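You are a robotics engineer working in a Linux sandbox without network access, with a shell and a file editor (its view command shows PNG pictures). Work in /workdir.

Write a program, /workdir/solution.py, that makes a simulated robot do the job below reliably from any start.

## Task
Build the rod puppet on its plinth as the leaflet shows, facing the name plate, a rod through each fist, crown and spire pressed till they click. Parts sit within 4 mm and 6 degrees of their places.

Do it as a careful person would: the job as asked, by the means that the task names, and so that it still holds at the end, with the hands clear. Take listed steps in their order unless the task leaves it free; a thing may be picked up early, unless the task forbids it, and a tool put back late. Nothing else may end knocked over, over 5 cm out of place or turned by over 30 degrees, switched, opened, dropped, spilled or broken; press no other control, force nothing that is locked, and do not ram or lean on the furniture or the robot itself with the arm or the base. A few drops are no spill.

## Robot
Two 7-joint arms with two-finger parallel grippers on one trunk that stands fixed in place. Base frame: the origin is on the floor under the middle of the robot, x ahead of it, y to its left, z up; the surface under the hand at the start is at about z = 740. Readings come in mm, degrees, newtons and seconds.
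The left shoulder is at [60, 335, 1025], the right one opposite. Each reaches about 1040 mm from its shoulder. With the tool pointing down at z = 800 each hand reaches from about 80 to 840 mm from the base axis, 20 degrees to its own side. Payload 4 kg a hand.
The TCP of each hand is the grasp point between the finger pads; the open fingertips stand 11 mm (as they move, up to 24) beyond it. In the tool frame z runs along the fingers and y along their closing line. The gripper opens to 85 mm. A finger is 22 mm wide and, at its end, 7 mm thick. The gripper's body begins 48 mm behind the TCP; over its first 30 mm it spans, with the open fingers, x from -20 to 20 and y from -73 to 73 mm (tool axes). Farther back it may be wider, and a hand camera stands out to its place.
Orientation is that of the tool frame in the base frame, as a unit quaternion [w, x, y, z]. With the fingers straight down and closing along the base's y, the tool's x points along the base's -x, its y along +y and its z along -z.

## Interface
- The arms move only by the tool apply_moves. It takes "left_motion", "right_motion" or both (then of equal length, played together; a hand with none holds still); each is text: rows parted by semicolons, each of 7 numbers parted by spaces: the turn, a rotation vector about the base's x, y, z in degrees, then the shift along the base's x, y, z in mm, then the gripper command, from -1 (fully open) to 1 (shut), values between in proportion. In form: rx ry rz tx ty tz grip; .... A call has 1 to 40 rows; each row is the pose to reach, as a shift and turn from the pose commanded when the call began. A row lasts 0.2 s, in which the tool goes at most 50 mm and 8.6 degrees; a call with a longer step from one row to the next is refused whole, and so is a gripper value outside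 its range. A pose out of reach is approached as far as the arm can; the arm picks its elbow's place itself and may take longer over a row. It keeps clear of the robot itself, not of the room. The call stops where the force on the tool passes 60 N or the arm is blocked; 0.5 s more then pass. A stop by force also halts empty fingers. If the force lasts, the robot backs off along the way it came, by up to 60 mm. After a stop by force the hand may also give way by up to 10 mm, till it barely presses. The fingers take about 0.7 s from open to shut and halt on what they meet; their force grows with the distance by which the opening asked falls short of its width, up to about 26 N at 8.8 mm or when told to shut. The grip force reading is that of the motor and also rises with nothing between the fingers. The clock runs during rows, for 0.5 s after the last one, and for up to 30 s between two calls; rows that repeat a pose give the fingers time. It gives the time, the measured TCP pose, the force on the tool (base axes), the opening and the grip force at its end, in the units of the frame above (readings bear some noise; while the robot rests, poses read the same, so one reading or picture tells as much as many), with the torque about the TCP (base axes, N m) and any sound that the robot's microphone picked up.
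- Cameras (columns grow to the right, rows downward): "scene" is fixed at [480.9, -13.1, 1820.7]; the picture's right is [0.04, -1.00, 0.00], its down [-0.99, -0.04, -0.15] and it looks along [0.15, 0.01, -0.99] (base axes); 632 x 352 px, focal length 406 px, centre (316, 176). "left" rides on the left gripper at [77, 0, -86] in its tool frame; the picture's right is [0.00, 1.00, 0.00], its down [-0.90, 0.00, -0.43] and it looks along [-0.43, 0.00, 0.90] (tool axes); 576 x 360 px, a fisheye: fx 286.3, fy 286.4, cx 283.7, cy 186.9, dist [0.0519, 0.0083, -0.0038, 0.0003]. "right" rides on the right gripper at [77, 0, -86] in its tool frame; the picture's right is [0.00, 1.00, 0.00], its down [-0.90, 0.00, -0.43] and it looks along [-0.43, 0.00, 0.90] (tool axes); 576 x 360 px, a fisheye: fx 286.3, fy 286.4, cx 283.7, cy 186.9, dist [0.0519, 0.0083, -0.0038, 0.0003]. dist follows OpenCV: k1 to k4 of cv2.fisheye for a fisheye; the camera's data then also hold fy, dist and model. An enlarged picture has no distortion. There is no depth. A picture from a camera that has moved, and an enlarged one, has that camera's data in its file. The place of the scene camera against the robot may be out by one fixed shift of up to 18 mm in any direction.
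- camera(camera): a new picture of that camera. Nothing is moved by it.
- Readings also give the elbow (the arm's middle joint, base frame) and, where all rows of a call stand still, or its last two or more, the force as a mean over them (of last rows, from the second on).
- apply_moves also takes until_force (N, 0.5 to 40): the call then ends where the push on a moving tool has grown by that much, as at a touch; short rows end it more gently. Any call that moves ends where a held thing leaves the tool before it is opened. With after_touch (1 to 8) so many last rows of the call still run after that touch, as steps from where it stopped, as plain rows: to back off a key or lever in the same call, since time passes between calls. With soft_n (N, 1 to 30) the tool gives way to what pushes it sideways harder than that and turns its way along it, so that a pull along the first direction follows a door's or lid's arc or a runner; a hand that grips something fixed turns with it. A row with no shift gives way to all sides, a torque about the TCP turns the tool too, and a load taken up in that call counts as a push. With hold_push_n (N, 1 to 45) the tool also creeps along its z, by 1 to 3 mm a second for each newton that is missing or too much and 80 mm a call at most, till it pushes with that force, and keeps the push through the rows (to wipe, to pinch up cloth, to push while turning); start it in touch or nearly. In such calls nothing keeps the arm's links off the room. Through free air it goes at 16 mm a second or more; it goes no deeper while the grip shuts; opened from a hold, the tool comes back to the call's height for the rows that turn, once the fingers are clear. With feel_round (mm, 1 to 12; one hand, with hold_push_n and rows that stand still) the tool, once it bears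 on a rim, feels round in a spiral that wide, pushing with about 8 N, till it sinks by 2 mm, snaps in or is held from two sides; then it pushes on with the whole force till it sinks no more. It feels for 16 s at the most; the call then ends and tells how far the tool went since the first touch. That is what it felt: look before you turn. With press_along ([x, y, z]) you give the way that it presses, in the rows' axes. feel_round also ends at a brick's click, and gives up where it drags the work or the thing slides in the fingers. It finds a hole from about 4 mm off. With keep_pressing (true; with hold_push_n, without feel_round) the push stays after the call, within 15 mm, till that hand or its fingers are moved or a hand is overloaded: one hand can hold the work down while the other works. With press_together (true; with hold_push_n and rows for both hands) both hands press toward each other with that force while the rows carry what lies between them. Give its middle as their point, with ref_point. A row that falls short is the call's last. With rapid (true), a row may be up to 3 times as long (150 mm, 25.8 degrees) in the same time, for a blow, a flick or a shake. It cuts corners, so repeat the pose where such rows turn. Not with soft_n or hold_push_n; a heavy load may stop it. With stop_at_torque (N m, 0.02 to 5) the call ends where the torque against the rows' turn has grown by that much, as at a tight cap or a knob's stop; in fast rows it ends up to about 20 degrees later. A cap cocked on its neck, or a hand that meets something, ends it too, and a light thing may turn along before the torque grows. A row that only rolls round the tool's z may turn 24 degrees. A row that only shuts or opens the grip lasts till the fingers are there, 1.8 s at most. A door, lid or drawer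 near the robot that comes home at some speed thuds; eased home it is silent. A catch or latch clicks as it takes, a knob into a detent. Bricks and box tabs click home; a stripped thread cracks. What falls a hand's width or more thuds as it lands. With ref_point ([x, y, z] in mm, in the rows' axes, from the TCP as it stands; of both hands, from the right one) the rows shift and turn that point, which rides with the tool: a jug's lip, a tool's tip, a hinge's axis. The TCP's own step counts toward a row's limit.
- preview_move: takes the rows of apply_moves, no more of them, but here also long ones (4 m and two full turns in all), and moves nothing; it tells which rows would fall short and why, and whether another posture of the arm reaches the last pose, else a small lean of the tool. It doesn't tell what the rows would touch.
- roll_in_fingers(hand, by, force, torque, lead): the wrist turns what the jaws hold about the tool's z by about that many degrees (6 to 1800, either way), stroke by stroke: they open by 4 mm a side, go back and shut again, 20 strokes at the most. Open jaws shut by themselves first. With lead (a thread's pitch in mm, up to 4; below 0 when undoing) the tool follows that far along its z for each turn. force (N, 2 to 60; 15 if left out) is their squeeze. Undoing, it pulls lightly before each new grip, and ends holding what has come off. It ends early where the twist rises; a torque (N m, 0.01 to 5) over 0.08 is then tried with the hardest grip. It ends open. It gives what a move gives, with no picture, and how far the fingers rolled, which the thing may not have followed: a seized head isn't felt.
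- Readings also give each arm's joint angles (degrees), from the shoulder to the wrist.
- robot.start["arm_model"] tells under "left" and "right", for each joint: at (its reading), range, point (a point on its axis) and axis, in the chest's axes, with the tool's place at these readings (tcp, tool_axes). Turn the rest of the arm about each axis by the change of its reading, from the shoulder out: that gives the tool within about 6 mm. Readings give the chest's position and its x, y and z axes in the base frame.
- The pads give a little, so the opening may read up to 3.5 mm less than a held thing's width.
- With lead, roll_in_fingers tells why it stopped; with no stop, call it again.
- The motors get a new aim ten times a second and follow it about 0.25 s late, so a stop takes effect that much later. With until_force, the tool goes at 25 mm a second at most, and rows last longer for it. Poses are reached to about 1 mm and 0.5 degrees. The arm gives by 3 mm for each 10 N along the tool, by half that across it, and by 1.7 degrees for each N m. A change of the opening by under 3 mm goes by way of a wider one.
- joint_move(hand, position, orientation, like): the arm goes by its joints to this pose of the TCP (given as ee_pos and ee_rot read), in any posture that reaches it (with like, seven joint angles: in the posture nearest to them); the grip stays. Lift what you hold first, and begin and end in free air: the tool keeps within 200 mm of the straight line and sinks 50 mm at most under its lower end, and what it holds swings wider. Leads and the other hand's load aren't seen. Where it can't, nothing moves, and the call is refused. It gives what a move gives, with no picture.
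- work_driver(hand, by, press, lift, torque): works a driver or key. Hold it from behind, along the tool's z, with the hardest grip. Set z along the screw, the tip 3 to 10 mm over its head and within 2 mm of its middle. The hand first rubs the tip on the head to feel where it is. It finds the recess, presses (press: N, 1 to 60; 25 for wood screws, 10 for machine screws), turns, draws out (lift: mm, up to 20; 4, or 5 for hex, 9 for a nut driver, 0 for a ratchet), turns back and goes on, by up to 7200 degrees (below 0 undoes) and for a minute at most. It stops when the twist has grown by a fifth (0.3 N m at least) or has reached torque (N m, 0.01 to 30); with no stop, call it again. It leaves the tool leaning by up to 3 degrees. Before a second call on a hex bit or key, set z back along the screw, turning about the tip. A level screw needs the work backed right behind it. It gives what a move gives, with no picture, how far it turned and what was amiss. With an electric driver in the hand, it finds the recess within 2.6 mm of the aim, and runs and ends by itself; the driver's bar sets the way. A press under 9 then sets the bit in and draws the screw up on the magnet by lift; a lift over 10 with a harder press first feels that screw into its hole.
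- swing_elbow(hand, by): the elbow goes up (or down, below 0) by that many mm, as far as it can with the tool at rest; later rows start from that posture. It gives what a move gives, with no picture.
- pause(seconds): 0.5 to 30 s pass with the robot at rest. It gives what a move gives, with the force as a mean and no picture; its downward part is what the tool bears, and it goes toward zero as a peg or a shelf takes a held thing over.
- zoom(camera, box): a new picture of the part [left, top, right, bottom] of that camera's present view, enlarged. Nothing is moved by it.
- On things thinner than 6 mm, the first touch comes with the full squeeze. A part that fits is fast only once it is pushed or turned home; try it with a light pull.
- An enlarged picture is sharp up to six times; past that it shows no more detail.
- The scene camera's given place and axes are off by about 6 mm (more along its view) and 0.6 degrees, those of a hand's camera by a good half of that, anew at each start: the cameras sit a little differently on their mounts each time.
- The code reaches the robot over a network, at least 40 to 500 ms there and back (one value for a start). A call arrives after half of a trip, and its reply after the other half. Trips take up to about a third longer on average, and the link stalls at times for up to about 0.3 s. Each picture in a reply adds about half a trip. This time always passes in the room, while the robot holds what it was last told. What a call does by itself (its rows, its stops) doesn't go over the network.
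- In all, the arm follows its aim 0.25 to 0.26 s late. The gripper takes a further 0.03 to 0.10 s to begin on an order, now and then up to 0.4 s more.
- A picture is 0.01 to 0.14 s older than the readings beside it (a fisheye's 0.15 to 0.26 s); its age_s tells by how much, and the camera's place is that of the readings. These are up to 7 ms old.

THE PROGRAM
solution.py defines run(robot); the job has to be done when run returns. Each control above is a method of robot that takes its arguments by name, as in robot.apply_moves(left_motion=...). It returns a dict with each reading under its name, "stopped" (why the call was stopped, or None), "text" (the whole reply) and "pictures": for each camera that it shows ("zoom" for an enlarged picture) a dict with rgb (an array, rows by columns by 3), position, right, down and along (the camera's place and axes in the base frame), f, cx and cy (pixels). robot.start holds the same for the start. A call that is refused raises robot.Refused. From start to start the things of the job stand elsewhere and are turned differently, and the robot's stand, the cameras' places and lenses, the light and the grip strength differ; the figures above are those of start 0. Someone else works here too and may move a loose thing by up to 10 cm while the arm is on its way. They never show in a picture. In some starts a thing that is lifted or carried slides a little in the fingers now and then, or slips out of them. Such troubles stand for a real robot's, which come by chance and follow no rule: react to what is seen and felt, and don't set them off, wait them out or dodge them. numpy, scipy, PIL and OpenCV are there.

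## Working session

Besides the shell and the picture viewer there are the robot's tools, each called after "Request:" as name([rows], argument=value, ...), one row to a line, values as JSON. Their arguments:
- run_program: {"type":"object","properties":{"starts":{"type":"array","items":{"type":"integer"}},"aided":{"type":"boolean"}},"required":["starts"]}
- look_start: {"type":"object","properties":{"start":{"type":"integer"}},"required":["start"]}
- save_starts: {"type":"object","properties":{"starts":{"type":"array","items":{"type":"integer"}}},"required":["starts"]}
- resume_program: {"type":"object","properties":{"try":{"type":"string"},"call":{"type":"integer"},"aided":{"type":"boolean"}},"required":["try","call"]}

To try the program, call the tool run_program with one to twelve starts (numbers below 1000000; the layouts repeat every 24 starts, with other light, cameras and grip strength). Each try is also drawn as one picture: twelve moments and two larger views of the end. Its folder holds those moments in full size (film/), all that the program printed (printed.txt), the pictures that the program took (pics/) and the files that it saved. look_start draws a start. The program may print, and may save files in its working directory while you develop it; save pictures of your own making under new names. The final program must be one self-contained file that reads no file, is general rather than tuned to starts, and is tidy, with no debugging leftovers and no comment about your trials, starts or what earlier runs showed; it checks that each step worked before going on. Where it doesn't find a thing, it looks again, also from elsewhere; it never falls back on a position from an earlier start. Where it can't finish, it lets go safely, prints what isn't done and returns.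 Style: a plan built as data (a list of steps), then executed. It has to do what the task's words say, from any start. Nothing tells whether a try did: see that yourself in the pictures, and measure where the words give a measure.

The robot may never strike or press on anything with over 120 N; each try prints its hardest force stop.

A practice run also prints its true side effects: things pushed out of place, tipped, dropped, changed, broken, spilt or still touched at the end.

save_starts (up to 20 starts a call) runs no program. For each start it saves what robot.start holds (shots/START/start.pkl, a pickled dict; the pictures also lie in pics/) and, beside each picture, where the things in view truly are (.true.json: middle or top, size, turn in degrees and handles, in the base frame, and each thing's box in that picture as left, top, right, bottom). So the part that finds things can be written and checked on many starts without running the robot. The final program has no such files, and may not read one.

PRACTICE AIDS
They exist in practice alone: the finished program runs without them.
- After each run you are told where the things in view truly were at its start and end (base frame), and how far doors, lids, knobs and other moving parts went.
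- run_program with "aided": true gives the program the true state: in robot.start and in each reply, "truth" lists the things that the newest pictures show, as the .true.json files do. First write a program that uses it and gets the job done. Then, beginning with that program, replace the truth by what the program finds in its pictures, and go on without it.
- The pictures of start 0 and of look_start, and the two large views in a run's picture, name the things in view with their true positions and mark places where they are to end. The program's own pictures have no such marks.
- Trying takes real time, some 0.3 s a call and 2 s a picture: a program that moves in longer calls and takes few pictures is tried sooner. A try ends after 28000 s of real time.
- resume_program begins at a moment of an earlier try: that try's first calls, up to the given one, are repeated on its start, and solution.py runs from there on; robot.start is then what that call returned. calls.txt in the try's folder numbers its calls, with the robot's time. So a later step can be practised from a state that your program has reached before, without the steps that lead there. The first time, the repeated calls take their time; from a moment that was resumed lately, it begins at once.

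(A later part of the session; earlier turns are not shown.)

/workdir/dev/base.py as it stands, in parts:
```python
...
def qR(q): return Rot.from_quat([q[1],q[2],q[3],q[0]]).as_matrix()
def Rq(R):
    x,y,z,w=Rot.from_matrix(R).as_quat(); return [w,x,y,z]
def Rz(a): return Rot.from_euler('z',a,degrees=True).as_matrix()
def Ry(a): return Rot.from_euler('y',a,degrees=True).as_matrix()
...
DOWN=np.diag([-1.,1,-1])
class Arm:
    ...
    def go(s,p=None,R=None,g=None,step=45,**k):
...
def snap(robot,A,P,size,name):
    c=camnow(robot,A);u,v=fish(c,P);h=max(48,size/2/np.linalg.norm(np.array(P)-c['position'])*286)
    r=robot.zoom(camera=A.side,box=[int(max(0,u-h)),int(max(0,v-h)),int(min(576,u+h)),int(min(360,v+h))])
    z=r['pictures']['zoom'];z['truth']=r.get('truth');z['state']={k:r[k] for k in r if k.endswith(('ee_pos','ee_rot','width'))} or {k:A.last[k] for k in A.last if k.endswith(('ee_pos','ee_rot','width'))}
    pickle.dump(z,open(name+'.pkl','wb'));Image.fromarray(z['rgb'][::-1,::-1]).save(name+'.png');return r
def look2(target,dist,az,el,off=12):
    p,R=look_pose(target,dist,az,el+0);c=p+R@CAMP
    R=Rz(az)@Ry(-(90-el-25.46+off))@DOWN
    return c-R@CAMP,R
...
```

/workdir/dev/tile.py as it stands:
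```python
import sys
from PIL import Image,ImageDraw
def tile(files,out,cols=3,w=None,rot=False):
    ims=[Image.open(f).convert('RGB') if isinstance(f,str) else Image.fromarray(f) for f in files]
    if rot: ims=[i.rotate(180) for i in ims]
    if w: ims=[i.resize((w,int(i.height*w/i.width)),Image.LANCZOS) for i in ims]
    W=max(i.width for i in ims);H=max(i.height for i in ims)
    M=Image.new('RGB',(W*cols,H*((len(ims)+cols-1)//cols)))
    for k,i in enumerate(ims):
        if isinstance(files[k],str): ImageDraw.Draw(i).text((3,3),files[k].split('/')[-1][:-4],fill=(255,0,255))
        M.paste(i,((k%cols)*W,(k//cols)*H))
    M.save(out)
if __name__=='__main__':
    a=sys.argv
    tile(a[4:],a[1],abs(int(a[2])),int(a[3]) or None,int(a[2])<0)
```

View /workdir/dev/t.png

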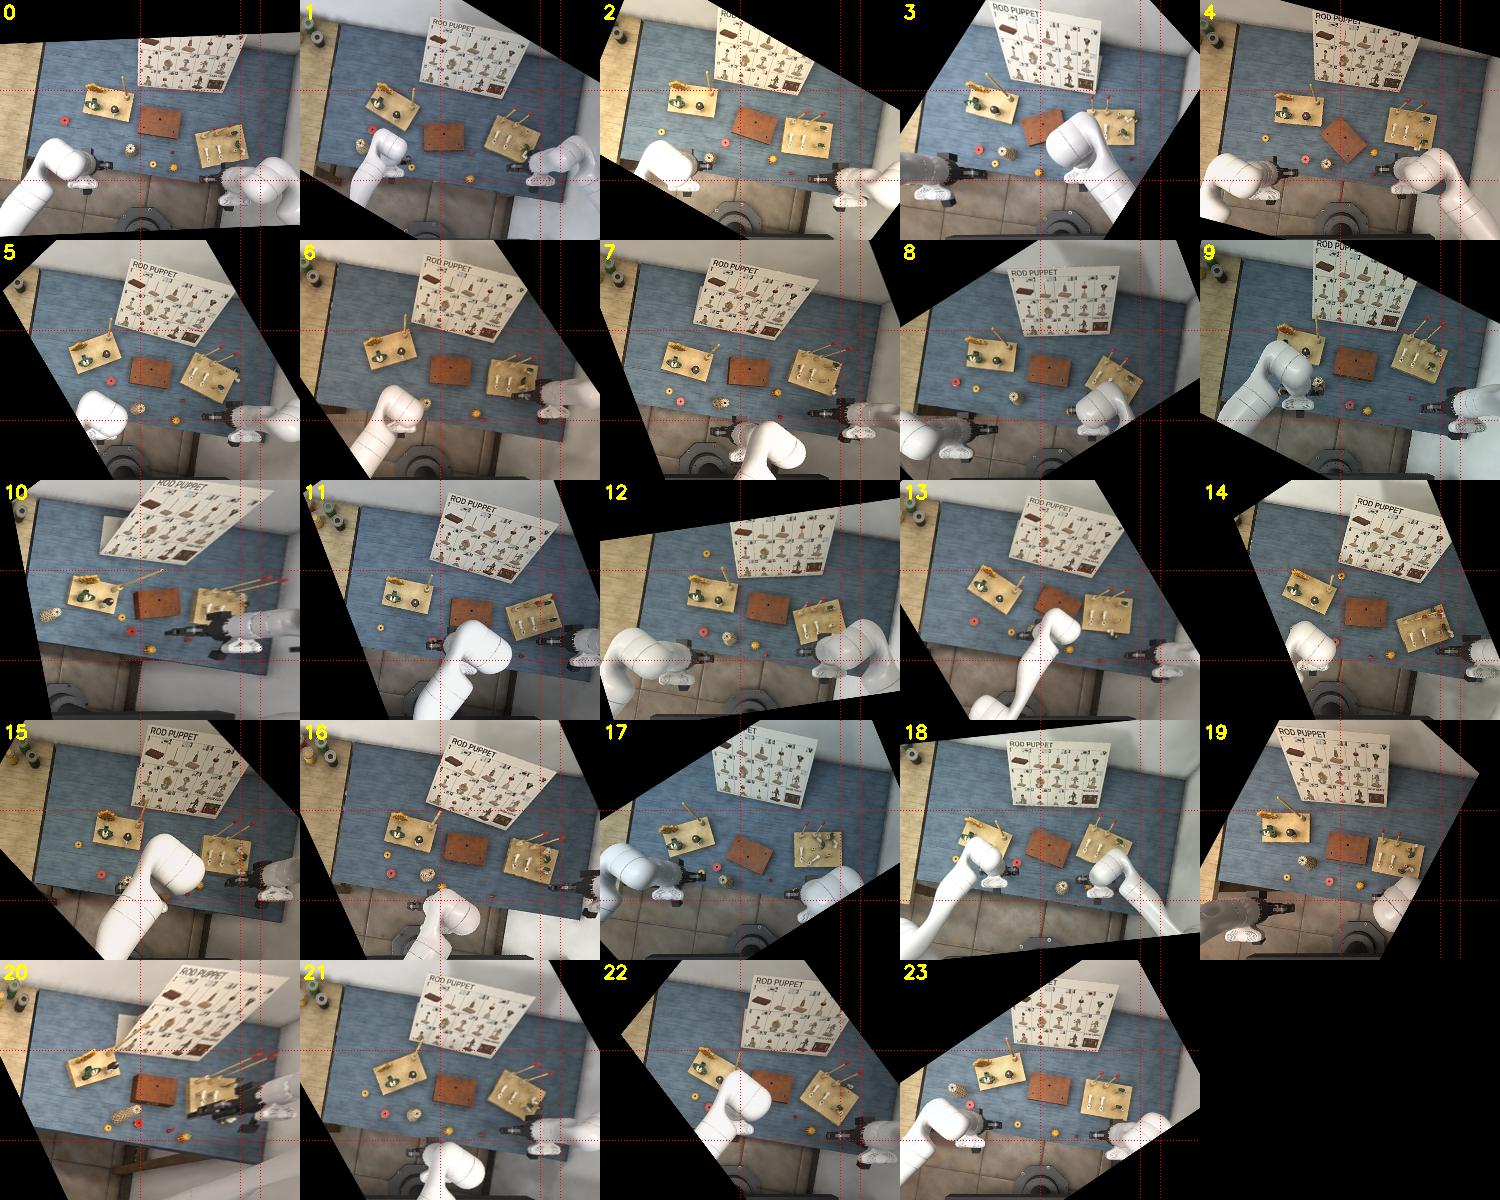

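```bash
cd /workdir; cat dev/base.py > solution.py; cat >> solution.py <<'E'
def short(r,side):
    return '\n'.join(l for l in r['text'].split('\n') if not l.startswith(('left_' if side=='right' else 'right_','chest')))
def run(robot):
    L=Arm(robot,'left');R=Arm(robot,'right');S=robot.start
    log=[]
    def rec(r,tag):
        log.append({k:v for k,v in r.items() if k not in('pictures','truth')});print(tag,r['time_s'],r['right_ee_pos'],r['right_joint angles'],r['right_elbow'],r['stopped'])
    r=robot.preview_move(right_motion='0 0 0 500 0 0 -1;0 0 170 0 0 0 -1;0 0 -170 0 0 0 -1');print(r['text'],r.keys())
    r=robot.preview_move(right_motion='0 -40 0 200 100 0 -1');print(r['text'])
    r=robot.preview_move(right_motion='0 0 -90 0 0 0 -1;0 0 -180 0 0 0 -1');print(r['text'])
    rec(R.go([520,-150,1050]),'a')
    for i in range(3): rec(robot.pause(seconds=0.5),'p')
    for d in (0.2,0.4,0.6,0.3,0):
        rec(R.go([520+d,-150,1050]),'small %s'%d)
    r=robot.swing_elbow(hand='right',by=60);print(short(r,'right'));rec(r,'swing')
    rec(R.go([520,-150,1052]),'after')
    rec(R.go([620,-150,1052]),'after')
    rec(R.go([520,-150,1052]),'after')
    r=robot.swing_elbow(hand='right',by=-60);rec(r,'swing')
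    rec(R.go([520,-150,1050]),'after')
    rec(R.go([620,-150,1052]),'after')
    rec(R.go([520,-150,1052]),'after')
    # left looks at the right gripper from the side
    p,Rm=look2([520,-150,1130],380,-90,15);rec(L.go(p,Rm),'L');print(short(L.last,'left'))
    robot.pause(seconds=0.5);snap(robot,L,[500,-150,1130],300,'g_side_open');r=robot.camera(camera='left');Image.fromarray(r['pictures']['left']['rgb'][::-1,::-1]).save('room.png')
    R.go(g=1);robot.pause(seconds=1);snap(robot,L,[500,-150,1130],300,'g_side_shut');snap(robot,R,R.p,80,'own_shut')
    rec(R.go(R=Rz(90)@DOWN),'turn');robot.pause(seconds=0.5);snap(robot,L,[520,-150,1130],300,'g_front_shut');snap(robot,L,[520,-150,1060],100,'g_front_shut2')
    R.go(g=0);robot.pause(seconds=1);snap(robot,L,[520,-150,1130],300,'g_front_half');print(R.last['right_width'])
    R.go(g=-1);robot.pause(seconds=1);snap(robot,L,[520,-150,1130],300,'g_front_open')
    r=robot.joint_move(hand='right',position=[520,-150,1050],orientation=Rq(Rz(180)@DOWN));print(short(r,'right'));rec(r,'jm')
    R.p=np.array([520,-150,1050.]);R.R=Rz(180)@DOWN
    rec(R.go(),'still')
    for a in (15,30,45,60,75,90): rec(R.go([600,-150,1000],Rz(20)@Ry(-a)@Rz(180)@DOWN),'tilt %d'%a)
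    pickle.dump(log,open('log.pkl','wb'))
E
```

```text
(no output)
```

Request:
run_program(starts=[2])

```text
start 2: the program ran to its end; ended at 64 s after 46 calls; force stops 0; side effects: none; picture: runs/007_start2/film.png
truly, at the start (base frame, mm): puppet plinth middle [712.0, -63.0, 755.0], turned -108.0 degrees; centre rod middle [864.0, 149.0, 872.0], turned -98.0 degrees; carved skirt middle [549.0, 151.0, 787.0], turned -64.0 degrees; carved belt middle [629.0, 78.0, 747.0], turned 94.0 degrees; painted torso middle [814.0, 302.0, 790.0], turned -98.0 degrees; gilt back wing middle [884.0, 298.0, 799.0], turned -98.0 degrees; gilt collar middle [679.0, 393.0, 746.0], turned 24.0 degrees; white-faced head middle [786.0, 200.0, 793.0], turned -98.0 degrees; upper arm middle [691.0, -384.0, 795.0], turned -97.0 degrees; forearm middle [636.0, -231.0, 776.0], turned -97.0 degrees; hand rod middle [727.0, -242.0, 860.0], turned -97.0 degrees; upper arm middle [612.0, -373.0, 795.0], turned -97.0 degrees; forearm middle [629.0, -290.0, 776.0], turned -97.0 degrees; hand rod middle [719.0, -307.0, 860.0], turned -97.0 degrees; gilt crown middle [551.0, -154.0, 760.0], turned 132.0 degrees; crown spire middle [481.0, -245.0, 756.0], turned -55.0 degrees
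truly, at the end (base frame, mm): puppet plinth middle [712.0, -63.0, 755.0], turned -108.0 degrees; centre rod middle [864.0, 149.0, 872.0], turned -98.0 degrees; carved skirt middle [549.0, 151.0, 787.0], turned -64.0 degrees; carved belt middle [629.0, 78.0, 747.0], turned 94.0 degrees; painted torso middle [814.0, 302.0, 790.0], turned -98.0 degrees; gilt back wing middle [884.0, 298.0, 799.0], turned -98.0 degrees; gilt collar middle [679.0, 393.0, 746.0], turned 24.0 degrees; white-faced head middle [786.0, 200.0, 793.0], turned -98.0 degrees; upper arm middle [691.0, -384.0, 795.0], turned -97.0 degrees; forearm middle [636.0, -231.0, 776.0], turned -97.0 degrees; hand rod middle [727.0, -242.0, 860.0], turned -97.0 degrees; upper arm middle [612.0, -373.0, 795.0], turned -97.0 degrees; forearm middle [629.0, -290.0, 776.0], turned -97.0 degrees; hand rod middle [719.0, -307.0, 860.0], turned -97.0 degrees; gilt crown middle [551.0, -154.0, 760.0], turned 132.0 degrees; crown spire middle [481.0, -245.0, 756.0], turned -55.0 degrees
2.0] [351.7, -302.5, 1333.4] None
after 15.9 [520.2, -150.1, 1051.9] [1.7, 29.4, -34.1, 71.4, 16.1, 83.7, 145.9] [263.7, -328.8, 1392.8] None
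swing 18.0 [520.9, -149.7, 1051.3] [-12.6, 42.8, -73.3, 70.5, 40.7, 93.4, 127.7] [333.7, -401.0, 1337.9] None
after 18.8 [520.7, -149.6, 1050.0] [-12.6, 42.8, -73.2, 70.8, 40.7, 93.2, 127.6] [333.7, -401.0, 1337.9] None
after 20.0 [619.5, -148.7, 1050.3] [-1.7, 52.5, -67.5, 44.6, 48.4, 102.9, 140.0] [391.8, -347.7, 1283.7] None
after 21.2 [519.2, -150.5, 1051.3] [-13.0, 42.8, -74.1, 71.3, 41.2, 93.2, 127.0] [330.9, -404.1, 1339.8] None
L 24.7 [519.3, -150.3, 1051.5] [-12.9, 42.9, -74.1, 70.9, 41.1, 93.5, 127.3] [334.6, -405.4, 1338.3] None
time_s: 24.7
left_ee_pos: [518.0, 116.8, 1223.2]
left_ee_rot: [0.325, 0.543, 0.702, -0.327]
left_force: [-0.1, 0.3, -0.8]
left_wrist_torque: [0.05, -0.01, 0.0]
left_width: 85.3
left_grip_force: 0.2
left_joint angles: [-7.6, 81.3, -171.9, 78.9, 89.4, 117.2, 175.3]
left_elbow: [470.9, 404.9, 1090.4]
left hand out of reach, approached as far as the arm can: row 13 (row 13: joint 6, 7 at its end (1 is at the shoulder); short by 16.0 mm and 7.0 degrees)
left joints allow a turn about the tool's z of: [0.0, -360.0]
turn 33.3 [518.7, -149.6, 1050.8] [-10.3, 64.7, -112.4, 71.5, 70.9, 117.3, 175.1] [431.6, -415.0, 1209.8] None
42.4
time_s: 53.5
right_ee_pos: [520.4, -150.7, 1049.7]
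right_ee_rot: [-0.003, 1.0, 0.0, -0.002]
right_force: [-1.2, -0.8, 0.5]
right_wrist_torque: [0.03, -0.02, 0.05]
right_width: 85.5
right_grip_force: 0.1
right_joint angles: [-3.8, 32.2, -45.0, 71.2, 21.9, 85.1, -38.4]
right_elbow: [279.2, -350.8, 1380.0]
jm 53.5 [520.4, -150.7, 1049.7] [-3.8, 32.2, -45.0, 71.2, 21.9, 85.1, -38.4] [279.2, -350.8, 1380.0] None
still 54.2 [520.4, -150.7, 1049.8] [-3.7, 32.2, -45.0, 71.2, 21.9, 85.1, -38.4] [279.2, -350.8, 1380.0] None
tilt 15 55.9 [600.4, -149.9, 999.0] [-8.7, 34.9, -46.9, 80.1, 31.2, 62.1, -21.2] [291.8, -371.8, 1374.6] None
tilt 30 57.0 [599.6, -150.1, 1000.0] [-18.8, 29.0, -53.9, 98.6, 43.2, 38.7, -34.0] [243.9, -402.8, 1395.2] None
tilt 45 58.3 [599.7, -150.2, 999.8] [-6.9, 19.0, -30.6, 114.9, 68.7, 8.8, -63.1] [196.4, -351.9, 1421.7] None
tilt 60 61.6 [599.6, -150.5, 1000.0] [24.5, 18.9, 9.6, 129.9, 11.4, -29.3, -10.3] [186.1, -277.5, 1421.4] None
tilt 75 62.9 [599.9, -150.6, 1000.3] [24.4, 29.9, 10.6, 139.3, 6.7, -64.2, -6.9] [252.0, -249.1, 1386.6] None
tilt 90 64.2 [600.1, -149.9, 999.8] [23.2, 47.3, 9.2, 141.9, 3.1, -99.2, -6.3] [345.2, -214.2, 1309.3] None
```

```bash
cd /workdir; d=runs/007_start2; head -c 4200 $d/printed.txt | cut -c1-330; python3 dev/tile.py dev/t.png 4 400 $d/{g_side_open,g_side_shut,g_front_shut,g_front_shut2,g_front_half,g_front_open,own_shut,room}.png
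```

```text
right hand would fall short: row 1, 2, 3 (row 1: joint 4, 7 at its end (1 is at the shoulder); short by 246.0 mm and 0.0 degrees; another posture of the arm reaches the last pose) dict_keys(['stopped', 'text', 'right hand would fall short', 'pictures'])
every row is in reach
every row is in reach
a 2.4 [521.3, -150.8, 1050.8] [-12.7, 42.7, -73.1, 70.7, 40.6, 93.2, 127.9] [334.2, -400.8, 1336.3] None
p 3.5 [521.3, -150.7, 1050.5] [-12.7, 42.8, -73.1, 70.7, 40.6, 93.2, 127.9] [334.2, -400.8, 1336.3] None
p 4.6 [521.2, -150.7, 1050.6] [-12.7, 42.7, -73.1, 70.7, 40.6, 93.2, 127.9] [334.2, -400.8, 1336.3] None
p 5.7 [521.2, -150.7, 1050.5] [-12.7, 42.7, -73.1, 70.7, 40.6, 93.2, 127.9] [334.2, -400.8, 1336.3] None
small 0.2 7.2 [520.2, -150.2, 1050.6] [-12.7, 42.7, -73.1, 70.8, 40.6, 93.1, 127.7] [334.2, -400.8, 1336.3] None
small 0.4 8.0 [520.3, -150.3, 1050.7] [-12.7, 42.7, -73.1, 70.8, 40.6, 93.1, 127.7] [334.2, -400.8, 1336.3] None
small 0.6 8.8 [520.3, -150.3, 1050.6] [-12.7, 42.7, -73.1, 70.8, 40.6, 93.1, 127.7] [334.2, -400.8, 1336.3] None
small 0.3 9.6 [520.3, -150.3, 1050.7] [-12.7, 42.7, -73.1, 70.8, 40.6, 93.1, 127.7] [334.2, -400.8, 1336.3] None
small 0 10.4 [520.3, -150.3, 1050.7] [-12.7, 42.7, -73.1, 70.8, 40.6, 93.1, 127.7] [334.2, -400.8, 1336.3] None
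time_s: 12.6
right_ee_pos: [520.0, -149.7, 1050.3]
right_ee_rot: [0.001, 0.0, 1.0, 0.0]
right_force: [-0.3, 0.0, 0.4]
right_wrist_torque: [-0.01, 0.0, 0.01]
right_width: 85.4
right_grip_force: 0.1
right_joint angles: [2.1, 29.4, -33.5, 71.5, 15.8, 83.5, 146.1]
right_elbow: [263.8, -332.4, 1390.1]
swing 12.6 [520.0, -149.7, 1050.3] [2.1, 29.4, -33.5, 71.5, 15.8, 83.5, 146.1] [263.8, -332.4, 1390.1] None
after 13.3 [520.3, -149.6, 1052.3] [2.0, 29.4, -33.6, 71.2, 15.8, 83.8, 146.1] [264.4, -330.5, 1395.7] None
after 14.5 [620.4, -150.1, 1051.6] [6.7, 43.8, -30.6, 45.0, 20.6, 95.2, 152.0] [351.7, -302.5, 1333.4] None
after 15.9 [520.2, -150.1, 1051.9] [1.7, 29.4, -34.1, 71.4, 16.1, 83.7, 145.9] [263.7, -328.8, 1392.8] None
swing 18.0 [520.9, -149.7, 1051.3] [-12.6, 42.8, -73.3, 70.5, 40.7, 93.4, 127.7] [333.7, -401.0, 1337.9] None
after 18.8 [520.7, -149.6, 1050.0] [-12.6, 42.8, -73.2, 70.8, 40.7, 93.2, 127.6] [333.7, -401.0, 1337.9] None
after 20.0 [619.5, -148.7, 1050.3] [-1.7, 52.5, -67.5, 44.6, 48.4, 102.9, 140.0] [391.8, -347.7, 1283.7] None
after 21.2 [519.2, -150.5, 1051.3] [-13.0, 42.8, -74.1, 71.3, 41.2, 93.2, 127.0] [330.9, -404.1, 1339.8] None
L 24.7 [519.3, -150.3, 1051.5] [-12.9, 42.9, -74.1, 70.9, 41.1, 93.5, 127.3] [334.6, -405.4, 1338.3] None
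time_s: 24.7
left_ee_pos: [518.0, 116.8, 1223.2]
left_ee_rot: [0.325, 0.543, 0.702, -0.327]
left_force: [-0.1, 0.3, -0.8]
left_wrist_torque: [0.05, -0.01, 0.0]
left_width: 85.3
left_grip_force: 0.2
left_joint angles: [-7.6, 81.3, -171.9, 78.9, 89.4, 117.2, 175.3]
left_elbow: [470.9, 404.9, 1090.4]
left hand out of reach, approached as far as the arm can: row 13 (row 13: joint 6, 7 at its end (1 is at the shoulder); short by 16.0 mm and 7.0 degrees)
left joints allow a turn about the tool's z of: [0.0, -360.0]
turn 33.3 [518.7, -149.6, 1050.8] [-10.3, 64.7, -112.4, 71.5, 70.9, 117.3, 175.1] [431.6, -415.0, 1209.8] None
42.4
time_s: 53.5
right_ee_pos: [520.4, -150.7, 1049.7]
right_ee_rot: [-0.003, 1.0, 0.0, -0.002]
right_force: [-1.2, -0.8, 0.5]
right_wrist_torque: [0.03, -0.02, 0.05]
right_width: 85.5
right_grip_force: 0.1
right_joint angles: [-3.8, 32.2, -45.0, 71.2, 21.9, 85.1, -38.4]
right_elbow: [279.2, -350.8, 1380.0]
jm 53.5 [520.4, -150.7, 1049.7] [-3.8, 32.2, -45.0, 71.2, 21.9, 85.1, -38.4] [279.2, -350.8, 1380.0] None
still 54.2 [520.4, -150.7, 1049.8] [-3.7, 32.2, -45.0, 71.2, 21.9, 85.1, -38.4] [279.2, -350.8, 1380.0] None
tilt 15 55.9 [600.4, -149.9, 999.0] [-8.7, 34.9, -46.9, 80.1, 31.2, 62.1, -21.2] [291.8, -371.8, 1374.6] None
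tilt 30 57.0 [599.6, -150.1, 1000.0] [-18.8, 29.0, -53.9, 98.6, 43.2, 38.7, -34.0] [243.9, -402.8, 1395.2] None
tilt 45 58.3 [599.7, -150.2, 999.8] [-6.9, 19.0, -30.6, 114.9, 68.7, 8.8, -63.1] [196.4, -351.9, 1421.7] None
tilt 60 61.6 [599.6, -150.5, 1000.0] [24.5, 18.9, 9.6, 129.9, 11.4, -29.3, -10.3] [186.1, -277.5, 1421.4] None
tilt 75 62.9 [599.9, -150.6, 1000.3] [24.4, 29.9
```

View /workdir/dev/t.png

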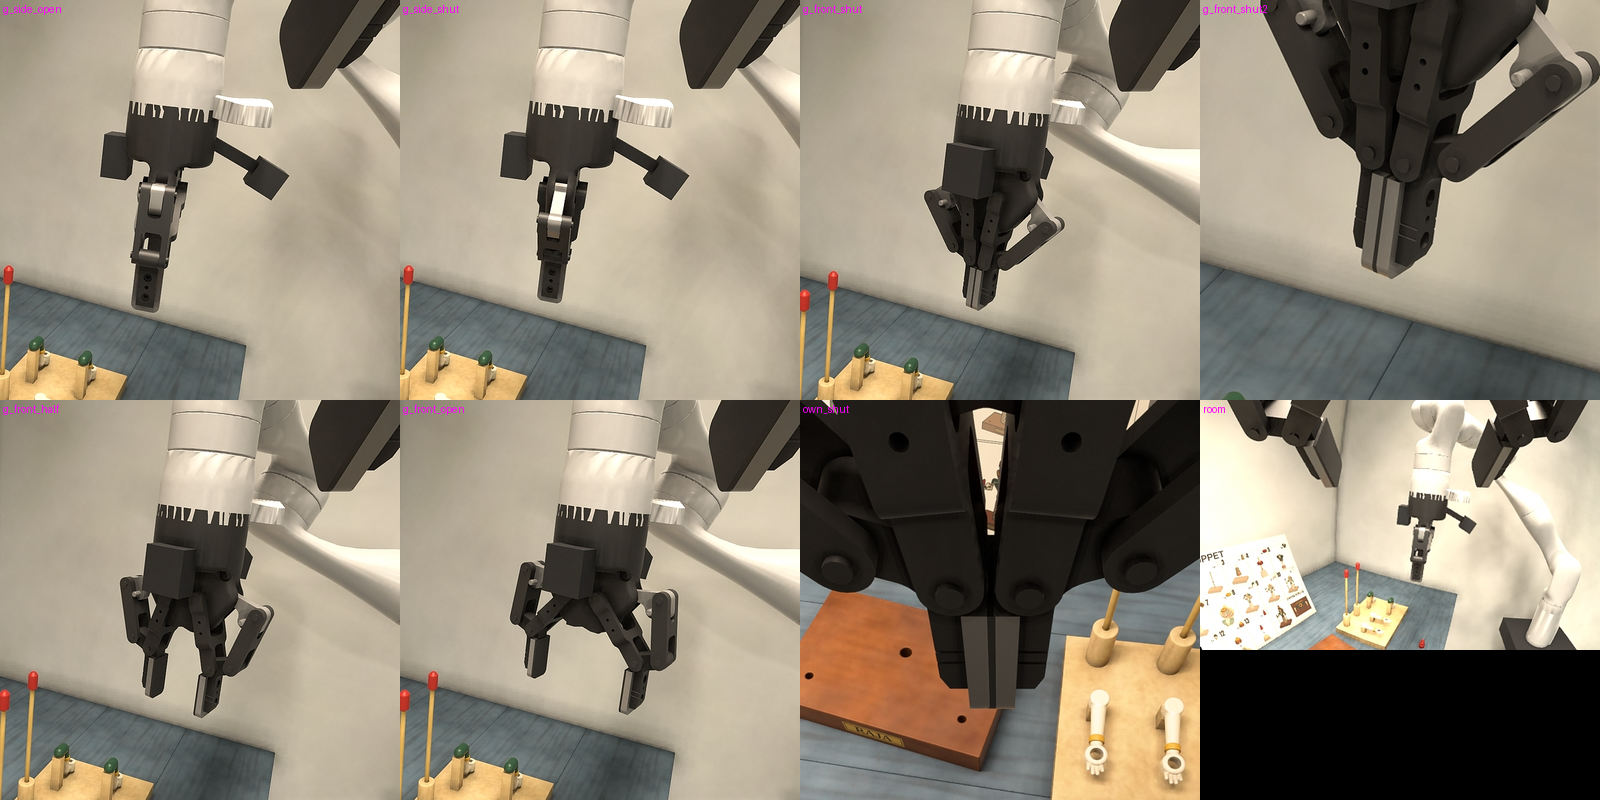

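```bash
cd /workdir
cat dev/base.py > solution.py; cat >> solution.py <<'E'
def run(robot):
    R=Arm(robot,'right')
    P=np.array([700,-80,960.]);Rm=Rz(20)@Ry(-40)@Rz(180)@DOWN
    robot.joint_move(hand='right',position=[600,-130,1050],orientation=Rq(Rm))
    R.p=np.array([600,-130,1050.]);R.R=Rm
    def err(r): return np.round(np.array(r['right_ee_pos'])-R.p,1),np.round(Rot.from_matrix(qR(r['right_ee_rot'])@R.R.T).as_rotvec(degrees=True),1)
    r=R.go(P);print(err(r),r['right_joint angles'])
    for i in range(3):print('still',err(R.go()))
    for ax in range(3):
        out=[]
        for d in [.3,.6,.9,1.2,1.5,1.8,2.1,1.8,1.5,1.2,.9,.6,.3,0]:
            p=P.copy();p[ax]+=d;r=R.go(p);out.append(np.round(np.array(r['right_ee_pos'])-P,1).tolist())
        print(ax,out)
    for k in range(6):
        R.go(P+[0.25*k,0,12]);r=R.go(P+[0.25*k,0,0],step=2);e=err(r);r=R.go(P+[0.25*k,0,-5],step=1);print('desc',e,err(r))
    for k in range(4):
        rows=[[0,0,0,a*math.cos(t*1.57),a*math.sin(t*1.57),0,-1] for t,a in enumerate([2,2,1.6,1.4,1.2,1,.8,.6,.4,.2,0])]
        r=robot.apply_moves(right_motion=';'.join(' '.join('%.3f'%v for v in x) for x in rows));print('spiral',err(r))
        R.go(R.p+[0,0.25,0])
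E
```

```text
(no output)
```

Request:
run_program(starts=[2,3,4,5])

```text
start 2: the program ran to its end; ended at 85 s after 73 calls; force stops 0; side effects: none; picture: runs/008_start2/film.png
truly, at the start (base frame, mm): puppet plinth middle [712.0, -63.0, 755.0], turned -108.0 degrees; centre rod middle [864.0, 149.0, 872.0], turned -98.0 degrees; carved skirt middle [549.0, 151.0, 787.0], turned -64.0 degrees; carved belt middle [629.0, 78.0, 747.0], turned 94.0 degrees; painted torso middle [814.0, 302.0, 790.0], turned -98.0 degrees; gilt back wing middle [884.0, 298.0, 799.0], turned -98.0 degrees; gilt collar middle [679.0, 393.0, 746.0], turned 24.0 degrees; white-faced head middle [786.0, 200.0, 793.0], turned -98.0 degrees; upper arm middle [691.0, -384.0, 795.0], turned -97.0 degrees; forearm middle [636.0, -231.0, 776.0], turned -97.0 degrees; hand rod middle [727.0, -242.0, 860.0], turned -97.0 degrees; upper arm middle [612.0, -373.0, 795.0], turned -97.0 degrees; forearm middle [629.0, -290.0, 776.0], turned -97.0 degrees; hand rod middle [719.0, -307.0, 860.0], turned -97.0 degrees; gilt crown middle [551.0, -154.0, 760.0], turned 132.0 degrees; crown spire middle [481.0, -245.0, 756.0], turned -55.0 degrees
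truly, at the end (base frame, mm): puppet plinth middle [712.0, -63.0, 755.0], turned -108.0 degrees; centre rod middle [864.0, 149.0, 872.0], turned -98.0 degrees; carved skirt middle [549.0, 151.0, 787.0], turned -64.0 degrees; carved belt middle [629.0, 78.0, 747.0], turned 94.0 degrees; painted torso middle [814.0, 302.0, 790.0], turned -98.0 degrees; gilt back wing middle [884.0, 298.0, 799.0], turned -98.0 degrees; gilt collar middle [679.0, 393.0, 746.0], turned 24.0 degrees; white-faced head middle [786.0, 200.0, 793.0], turned -98.0 degrees; upper arm middle [691.0, -384.0, 795.0], turned -97.0 degrees; forearm middle [636.0, -231.0, 776.0], turned -97.0 degrees; hand rod middle [727.0, -242.0, 860.0], turned -97.0 degrees; upper arm middle [612.0, -373.0, 795.0], turned -97.0 degrees; forearm middle [629.0, -290.0, 776.0], turned -97.0 degrees; hand rod middle [719.0, -307.0, 860.0], turned -97.0 degrees; gilt crown middle [551.0, -154.0, 760.0], turned 132.0 degrees; crown spire middle [481.0, -245.0, 756.0], turned -55.0 degrees
(array([ 0.8, -0.1, -0.6]), array([-0.1, -0.1,  0.2])) [13.7, 34.2, -12.5, 91.2, 28.2, 16.9, -25.5]
still (array([ 0.3,  0.2, -0.2]), array([ 0. , -0.1,  0.2]))
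still (array([ 0.3,  0.2, -0.1]), array([ 0. , -0.1,  0.2]))
still (array([ 0.3,  0.2, -0.1]), array([ 0. , -0.1,  0.2]))
0 [[0.3, 0.2, -0.1], [1.0, -0.1, -0.5], [0.9, -0.1, -0.5], [0.9, 0.0, -0.4], [2.0, -1.1, -0.2], [2.0, -1.0, -0.3], [2.3, 0.4, -0.1], [2.3, 0.3, -0.2], [0.9, -0.2, -0.3], [1.0, -0.2, -0.3], [1.0, -0.2, -0.4], [1.0, -0.2, -0.3], [1.0, -0.2, -0.3], [0.2, 0.2, -0.3]]
1 [[0.2, 0.1, -0.3], [0.2, 0.1, -0.4], [0.2, 0.1, -0.3], [-0.2, 1.7, -0.4], [-0.2, 1.6, -0.4], [-0.2, 1.6, -0.4], [0.2, 2.4, -0.4], [0.2, 2.2, -0.4], [-0.2, 1.5, -0.3], [-0.2, 1.6, -0.4], [-0.2, 1.6, -0.5], [0.7, 0.8, 0.8], [0.1, 0.1, 0.6], [0.0, 0.3, 0.7]]
2 [[0.0, 0.3, 0.6], [0.0, 0.2, 0.6], [0.1, 0.3, 0.6], [0.1, 0.1, 1.6], [0.1, 0.1, 1.5], [0.0, 0.1, 1.5], [0.0, 0.1, 1.5], [0.0, 0.1, 1.5], [0.0, 0.1, 1.5], [0.2, 0.3, 0.6], [0.2, 0.2, 0.5], [0.2, 0.2, 0.6], [0.2, 0.2, 0.6], [0.2, 0.2, 0.6]]
desc (array([-0.3, -0.1, -0.5]), array([-0.1, -0.1,  0.2])) (array([ 0.1,  0.1, -0.6]), array([ 0. , -0.1,  0.2]))
desc (array([-1. ,  0.4, -0.1]), array([ 0. , -0.1,  0.2])) (array([-0.5,  0.2,  0.2]), array([ 0. , -0.1,  0.2]))
desc (array([ 0. ,  0.5, -0.4]), array([ 0. , -0.1,  0.2])) (array([ 0.1, -0.6,  0.4]), array([ 0. , -0.1,  0.2]))
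desc (array([-0.5,  0.1, -0.1]), array([ 0. , -0. ,  0.2])) (array([-0. ,  0.2, -0.2]), array([ 0. , -0.1,  0.2]))
desc (array([ 0.1,  0.1, -0.2]), array([-0.1, -0.2,  0.3])) (array([-0.1,  0.4, -0.1]), array([ 0. , -0.1,  0.2]))
desc (array([-0.5,  0. , -0.3]), array([-0.1, -0.1,  0.2])) (array([-0.5,  0.1,  0.6]), array([ 0. , -0.1,  0.2]))
spiral (array([ 0.1, -0.1,  0.2]), array([ 0. , -0.1,  0.2]))
spiral (array([ 0.4, -0.2, -0.3]), array([ 0. , -0.1,  0.2]))
spiral (array([-0.1, -0.6,  0.2]), array([ 0. , -0.1,  0.2]))
spiral (array([-0. , -0.8,  0. ]), array([ 0. , -0.1,  0.2]))

start 3: the program ran to its end; ended at 99 s after 73 calls; force stops 0; side effects: none; picture: runs/008_start3/film.png
truly, at the start (base frame, mm): puppet plinth middle [694.0, -38.0, 755.0], turned -75.0 degrees; centre rod middle [830.0, 120.0, 872.0], turned -106.0 degrees; carved skirt middle [568.0, 133.0, 787.0], turned 25.0 degrees; carved belt middle [592.0, 284.0, 747.0], turned -115.0 degrees; painted torso middle [802.0, 278.0, 790.0], turned -106.0 degrees; gilt back wing middle [870.0, 265.0, 799.0], turned -106.0 degrees; gilt collar middle [524.0, 208.0, 746.0], turned 48.0 degrees; white-faced head middle [760.0, 181.0, 793.0], turned -106.0 degrees; upper arm middle [730.0, -460.0, 766.0], turned 45.0 degrees; forearm middle [666.0, -272.0, 776.0], turned -91.0 degrees; hand rod middle [757.0, -274.0, 860.0], turned -91.0 degrees; upper arm middle [649.0, -424.0, 792.0], turned -126.0 degrees; forearm middle [665.0, -332.0, 776.0], turned -91.0 degrees; hand rod middle [756.0, -339.0, 860.0], turned -91.0 degrees; gilt crown middle [478.0, -7.0, 760.0], turned -38.0 degrees; crown spire middle [542.0, -458.0, 756.0], turned -62.0 degrees
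truly, at the end (base frame, mm): puppet plinth middle [694.0, -38.0, 755.0], turned -75.0 degrees; centre rod middle [830.0, 120.0, 872.0], turned -106.0 degrees; carved skirt middle [568.0, 133.0, 787.0], turned 25.0 degrees; carved belt middle [592.0, 284.0, 747.0], turned -115.0 degrees; painted torso middle [802.0, 278.0, 790.0], turned -106.0 degrees; gilt back wing middle [870.0, 265.0, 799.0], turned -106.0 degrees; gilt collar middle [524.0, 208.0, 746.0], turned 48.0 degrees; white-faced head middle [760.0, 181.0, 793.0], turned -106.0 degrees; upper arm middle [730.0, -460.0, 766.0], turned 45.0 degrees; forearm middle [666.0, -272.0, 776.0], turned -91.0 degrees; hand rod middle [757.0, -274.0, 860.0], turned -91.0 degrees; upper arm middle [649.0, -424.0, 792.0], turned -126.0 degrees; forearm middle [665.0, -332.0, 776.0], turned -91.0 degrees; hand rod middle [756.0, -339.0, 860.0], turned -91.0 degrees; gilt crown middle [478.0, -7.0, 760.0], turned -38.0 degrees; crown spire middle [542.0, -458.0, 756.0], turned -62.0 degrees
(array([-0.1,  0.7,  0.3]), array([ 0.1, -0.1,  0. ])) [26.6, 33.1, 7.5, 92.0, -11.1, 15.2, 7.8]
still (array([-0.6,  0.2, -0.5]), array([ 0.1, -0.1,  0. ]))
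still (array([-0.6,  0.2, -0.4]), array([ 0.1, -0.1,  0. ]))
still (array([-0.6,  0.2, -0.4]), array([ 0.1, -0.1,  0. ]))
0 [[-0.6, 0.2, -0.4], [0.0, -0.2, -0.7], [-0.1, -0.1, -0.7], [0.9, 0.5, 0.5], [1.8, -0.3, 0.5], [1.7, -0.2, 0.4], [1.7, -0.2, 0.4], [1.7, -0.2, 0.4], [1.7, -0.2, 0.4], [1.7, -0.2, 0.4], [1.7, -0.2, 0.4], [0.5, 0.8, 0.5], [0.1, -0.2, 0.3], [0.5, 0.2, 0.1]]
1 [[0.5, 0.2, 0.2], [0.5, 0.2, 0.2], [0.5, 0.1, 0.2], [0.5, 0.2, 0.2], [0.1, 1.8, 0.3], [0.1, 1.7, 0.2], [0.1, 1.6, 0.3], [0.1, 1.6, 0.3], [0.1, 1.7, 0.3], [0.1, 1.7, 0.3], [0.1, 1.7, 0.3], [0.4, -0.1, 0.2], [0.3, 0.1, 0.5], [0.3, 0.0, 0.4]]
2 [[0.3, 0.1, 0.4], [0.3, 0.1, 0.4], [0.3, 0.1, 0.4], [0.5, 0.4, 1.3], [0.4, 0.4, 1.2], [0.4, 0.4, 1.2], [0.4, 0.4, 1.2], [0.4, 0.4, 1.2], [0.4, 0.4, 1.2], [0.4, 0.4, 1.2], [0.0, 0.0, 0.7], [0.0, 0.1, 0.7], [0.1, -0.2, -0.4], [0.1, -0.2, -0.4]]
desc (array([ 0.2, -0.3, -0.4]), array([ 0.1, -0.1,  0. ])) (array([ 0.4, -0.3,  0.2]), array([ 0.1, -0.1,  0. ]))
desc (array([-0.1, -0.7,  0. ]), array([ 0.1, -0.1,  0. ])) (array([-0.5, -0.3, -0.4]), array([ 0.1, -0.1,  0. ]))
desc (array([0.2, 0. , 0.5]), array([ 0.1, -0.1,  0. ])) (array([ 0.5, -0.1,  0.4]), array([ 0.1, -0.1,  0. ]))
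desc (array([-0. , -0.1, -0.3]), array([ 0.1, -0.1,  0. ])) (array([-0.2, -0.2,  0.1]), array([ 0.1, -0.1,  0. ]))
desc (array([-0.6, -0.8, -0.6]), array([ 0.1, -0.1,  0. ])) (array([-0.1, -0.3,  0.3]), array([ 0.1, -0.1,  0. ]))
desc (array([-0.9, -0.1, -0.2]), array([ 0.1, -0.1,  0. ])) (array([-0.4, -0.1, -0.2]), array([ 0.1, -0.1,  0. ]))
spiral (array([-0.4,  0.4, -0.1]), array([ 0.1, -0.1,  0. ]))
spiral (array([-0. ,  0.3, -0.2]), array([ 0.1, -0.1,  0. ]))
spiral (array([-0.4, -0.1, -0.2]), array([ 0.1, -0.1,  0. ]))
spiral (array([-0.9, -0. , -0.4]), array([ 0.1, -0.1,  0. ]))

start 4: the program ran to its end; ended at 82 s after 73 calls; force stops 0; side effects: none; picture: runs/008_start4/film.png
truly, at the start (base frame, mm): puppet plinth middle [650.0, -17.0, 755.0], turned -138.0 degrees; centre rod middle [831.0, 107.0, 872.0], turned -96.0 degrees; carved skirt middle [534.0, 62.0, 787.0], turned -155.0 degrees; carved belt middle [558.0, 170.0, 747.0], turned 142.0 degrees; painted torso middle [778.0, 259.0, 790.0], turned -96.0 degrees; gilt back wing middle [847.0, 256.0, 799.0], turned -96.0 degrees; gilt collar middle [665.0, 366.0, 746.0], turned -168.0 degrees; white-faced head middle [752.0, 156.0, 793.0], turned -96.0 degrees; upper arm middle [733.0, -413.0, 795.0], turned -101.0 degrees; forearm middle [687.0, -256.0, 776.0], turned -101.0 degrees; hand rod middle [777.0, -274.0, 860.0], turned -101.0 degrees; upper arm middle [618.0, -390.0, 768.0], turned 81.0 degrees; forearm middle [676.0, -315.0, 776.0], turned -101.0 degrees; hand rod middle [764.0, -338.0, 860.0], turned -101.0 degrees; gilt crown middle [586.0, -167.0, 760.0], turned -150.0 degrees; crown spire middle [478.0, -168.0, 756.0], turned -175.0 degrees
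truly, at the end (base frame, mm): puppet plinth middle [650.0, -17.0, 755.0], turned -138.0 degrees; centre rod middle [831.0, 107.0, 872.0], turned -96.0 degrees; carved skirt middle [534.0, 62.0, 787.0], turned -155.0 degrees; carved belt middle [558.0, 170.0, 747.0], turned 142.0 degrees; painted torso middle [778.0, 259.0, 790.0], turned -96.0 degrees; gilt back wing middle [847.0, 256.0, 799.0], turned -96.0 degrees; gilt collar middle [665.0, 366.0, 746.0], turned -168.0 degrees; white-faced head middle [752.0, 156.0, 793.0], turned -96.0 degrees; upper arm middle [733.0, -413.0, 795.0], turned -101.0 degrees; forearm middle [687.0, -256.0, 776.0], turned -101.0 degrees; hand rod middle [777.0, -274.0, 860.0], turned -101.0 degrees; upper arm middle [618.0, -390.0, 768.0], turned 81.0 degrees; forearm middle [676.0, -315.0, 776.0], turned -101.0 degrees; hand rod middle [764.0, -338.0, 860.0], turned -101.0 degrees; gilt crown middle [586.0, -167.0, 760.0], turned -150.0 degrees; crown spire middle [478.0, -168.0, 756.0], turned -175.0 degrees
(array([ 1.8,  0. , -0.9]), array([-0.1, -0. ,  0.1])) [38.2, 34.8, 26.1, 92.2, -43.7, 19.6, 35.3]
still (array([ 1.3, -0.2, -1.5]), array([ 0.1, -0.1,  0.1]))
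still (array([ 1.3, -0.1, -1.3]), array([ 0.1, -0.1,  0.1]))
still (array([ 1.3, -0.1, -1.4]), array([ 0.1, -0.1,  0.1]))
0 [[0.2, 0.0, -0.3], [0.3, 0.0, -0.3], [1.1, -0.3, -0.4], [1.0, -0.3, -0.5], [1.0, -0.3, -0.4], [1.0, -0.3, -0.4], [2.3, -0.5, -0.1], [2.3, -0.2, 0.1], [1.1, 0.2, 0.3], [1.2, 0.2, 0.4], [1.2, 0.1, 0.3], [0.0, 0.0, -0.3], [0.0, -0.1, -0.3], [0.0, -0.1, -0.3]]
1 [[0.0, -0.1, -0.3], [0.0, -0.1, -0.3], [0.5, 1.1, -0.3], [0.4, 1.1, -0.6], [0.4, 1.1, -0.5], [0.0, 2.3, -0.2], [0.0, 2.4, -0.1], [0.0, 2.4, -0.1], [0.0, 2.4, -0.1], [0.0, 2.4, -0.1], [-0.4, 1.2, -0.4], [0.5, 0.0, 1.1], [0.4, 0.1, 1.1], [0.4, 0.2, -0.4]]
2 [[0.4, 0.2, -0.2], [0.2, 0.0, 1.1], [0.1, 0.0, 0.9], [-1.0, 0.6, 0.8], [0.2, 0.3, 1.3], [0.1, 0.3, 1.0], [0.3, 0.3, 2.0], [0.3, 0.1, 1.9], [0.3, 0.1, 1.8], [0.3, 0.1, 0.8], [0.3, 0.1, 0.8], [0.3, 0.1, 0.9], [0.2, 0.2, -0.4], [0.2, 0.2, -0.3]]
desc (array([-0.1,  0. , -0.5]), array([ 0.1, -0.1,  0.1])) (array([-0.1, -0.1,  0. ]), array([ 0.1, -0.1,  0.1]))
desc (array([-0. , -0.5,  0.6]), array([ 0.1, -0.1,  0.1])) (array([-0.1, -0.1, -0.6]), array([ 0.1, -0.1,  0.1]))
desc (array([0. , 0.1, 0.2]), array([-0.1, -0.2,  0.2])) (array([-0.2,  0.1,  0.3]), array([ 0.1, -0.1,  0.1]))
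desc (array([-0.1,  0.1, -0.4]), array([ 0.1, -0.1,  0.1])) (array([-0.5,  0.4, -0.1]), array([ 0. , -0. ,  0.2]))
desc (array([-0.3,  0.4, -1. ]), array([-0. , -0.2,  0.1])) (array([-0.6,  0.2, -0.3]), array([ 0.1, -0.1,  0.1]))
desc (array([-0.5, -0.4, -0.2]), array([ 0.1, -0.1,  0.1])) (array([-0. ,  0.2,  0. ]), array([ 0.1, -0.1,  0.1]))
spiral (array([ 0.2, -0.3, -0.5]), array([ 0.1, -0.1,  0.1]))
spiral (array([-0. ,  0.5,  0.3]), array([ 0.1, -0.1,  0.1]))
spiral (array([-0.1, -0.6,  0. ]), array([ 0.1, -0.1,  0.1]))
spiral (array([-0.5,  0.3, -0.2]), array([ 0.1, -0.1,  0.1]))

start 5: the program ran to its end; ended at 98 s after 73 calls; force stops 0; side effects: none; picture: runs/008_start5/film.png
truly, at the start (base frame, mm): puppet plinth middle [702.0, -53.0, 755.0], turned -99.0 degrees; centre rod middle [870.0, 156.0, 872.0], turned -70.0 degrees; carved skirt middle [524.0, 12.0, 787.0], turned 140.0 degrees; carved belt middle [663.0, 141.0, 747.0], turned 129.0 degrees; painted torso middle [755.0, 268.0, 790.0], turned -70.0 degrees; gilt back wing middle [819.0, 297.0, 799.0], turned -70.0 degrees; gilt collar middle [545.0, 281.0, 746.0], turned 39.0 degrees; white-faced head middle [778.0, 164.0, 793.0], turned -70.0 degrees; upper arm middle [691.0, -486.0, 748.0], turned -129.0 degrees; forearm middle [688.0, -251.0, 776.0], turned -117.0 degrees; hand rod middle [769.0, -293.0, 860.0], turned -118.0 degrees; upper arm middle [616.0, -377.0, 795.0], turned -117.0 degrees; forearm middle [660.0, -305.0, 776.0], turned -117.0 degrees; hand rod middle [739.0, -351.0, 860.0], turned -118.0 degrees; gilt crown middle [464.0, -177.0, 760.0], turned -110.0 degrees; crown spire middle [564.0, -215.0, 756.0], turned 147.0 degrees
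truly, at the end (base frame, mm): puppet plinth middle [702.0, -53.0, 755.0], turned -99.0 degrees; centre rod middle [870.0, 156.0, 872.0], turned -70.0 degrees; carved skirt middle [524.0, 12.0, 787.0], turned 140.0 degrees; carved belt middle [663.0, 141.0, 747.0], turned 129.0 degrees; painted torso middle [755.0, 268.0, 790.0], turned -70.0 degrees; gilt back wing middle [819.0, 297.0, 799.0], turned -70.0 degrees; gilt collar middle [545.0, 281.0, 746.0], turned 39.0 degrees; white-faced head middle [778.0, 164.0, 793.0], turned -70.0 degrees; upper arm middle [691.0, -486.0, 748.0], turned -129.0 degrees; forearm middle [688.0, -251.0, 776.0], turned -117.0 degrees; hand rod middle [769.0, -293.0, 860.0], turned -118.0 degrees; upper arm middle [616.0, -377.0, 795.0], turned -117.0 degrees; forearm middle [660.0, -305.0, 776.0], turned -117.0 degrees; hand rod middle [739.0, -351.0, 860.0], turned -118.0 degrees; gilt crown middle [464.0, -177.0, 760.0], turned -110.0 degrees; crown spire middle [564.0, -215.0, 756.0], turned 147.0 degrees
(array([-2.1,  3. ,  0.4]), array([-0.2,  0.1, -0.1])) [27.0, 33.1, 7.5, 91.9, -9.4, 15.5, 5.9]
still (array([-2.8,  3.1, -0.6]), array([-0.1,  0.1,  0.1]))
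still (array([-2.8,  3.1, -0.5]), array([-0.1,  0.1,  0.1]))
still (array([-2.8,  3.1, -0.6]), array([-0.1,  0.1,  0.1]))
0 [[-0.9, 1.5, -0.2], [-1.1, 1.7, -0.3], [-0.6, 0.8, -0.3], [0.2, 0.8, -0.5], [0.7, -0.1, 0.1], [1.5, 0.5, -0.1], [1.9, -0.3, 0.3], [0.6, -0.3, -0.2], [0.6, -0.3, -0.3], [0.6, -0.3, -0.3], [0.6, -0.3, -0.3], [0.6, -0.3, -0.3], [0.6, -0.3, -0.3], [0.6, -0.3, -0.3]]
1 [[0.1, 0.9, -0.1], [0.1, 0.9, 0.1], [0.1, 0.8, 0.9], [0.1, 0.8, 0.1], [-0.3, 1.7, -0.2], [-0.2, 1.5, -0.1], [0.4, 2.2, -0.1], [0.0, 1.9, -0.8], [0.0, 1.9, -0.9], [0.0, 1.9, -0.9], [0.0, 1.9, -0.9], [0.0, 1.9, -0.9], [-0.3, 0.5, -1.5], [-0.3, 0.5, -1.6]]
2 [[-0.2, 0.2, -0.4], [-0.4, 0.1, -0.3], [0.3, -0.7, -0.5], [0.4, -0.7, 0.4], [0.8, 1.0, 1.9], [-0.1, 0.1, 1.5], [-0.1, 0.1, 2.6], [-0.1, 0.1, 2.5], [-0.2, 0.1, 1.7], [-0.2, 0.1, 1.7], [-0.2, 0.1, 1.7], [0.9, 0.7, 0.2], [0.9, 2.0, 0.8], [1.8, 0.9, 0.7]]
desc (array([ 0.3,  0.3, -0.1]), array([-0.2,  0.1, -0.1])) (array([-0.2,  0.4,  0.2]), array([-0.2,  0.1, -0.1]))
desc (array([ 0.1, -0.5, -0.2]), array([-0.1,  0.1, -0. ])) (array([-0.5, -0.9,  0.3]), array([-0.1,  0.1, -0. ]))
desc (array([-0.8, -0.3, -0.5]), array([-0.1,  0.1, -0. ])) (array([ 0.5,  0.5, -0.5]), array([-0.1,  0.1, -0. ]))
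desc (array([ 0.9, -0.3, -0.1]), array([-0.1,  0.1, -0. ])) (array([ 0.4, -0.3,  0. ]), array([-0.1,  0.1, -0. ]))
desc (array([-0.5, -0.3,  0.4]), array([-0.1,  0.1, -0. ])) (array([-0.5,  0.8,  1.8]), array([-0.1,  0.1, -0. ]))
desc (array([-0.2, -0.2, -0.4]), array([-0.1,  0.1, -0. ])) (array([-0.5,  0.5,  0. ]), array([-0.1,  0.1,  0.1]))
spiral (array([-0.5,  0.5, -0.1]), array([-0.1,  0.2,  0.1]))
spiral (array([ 0.2, -0.5,  0.9]), array([-0.1,  0.1,  0.1]))
spiral (array([-0.1, -0.9,  0. ]), array([-0.1,  0.1,  0.1]))
spiral (array([ 0. , -0.2, -0.5]), array([-0.1,  0.1,  0.1]))
```

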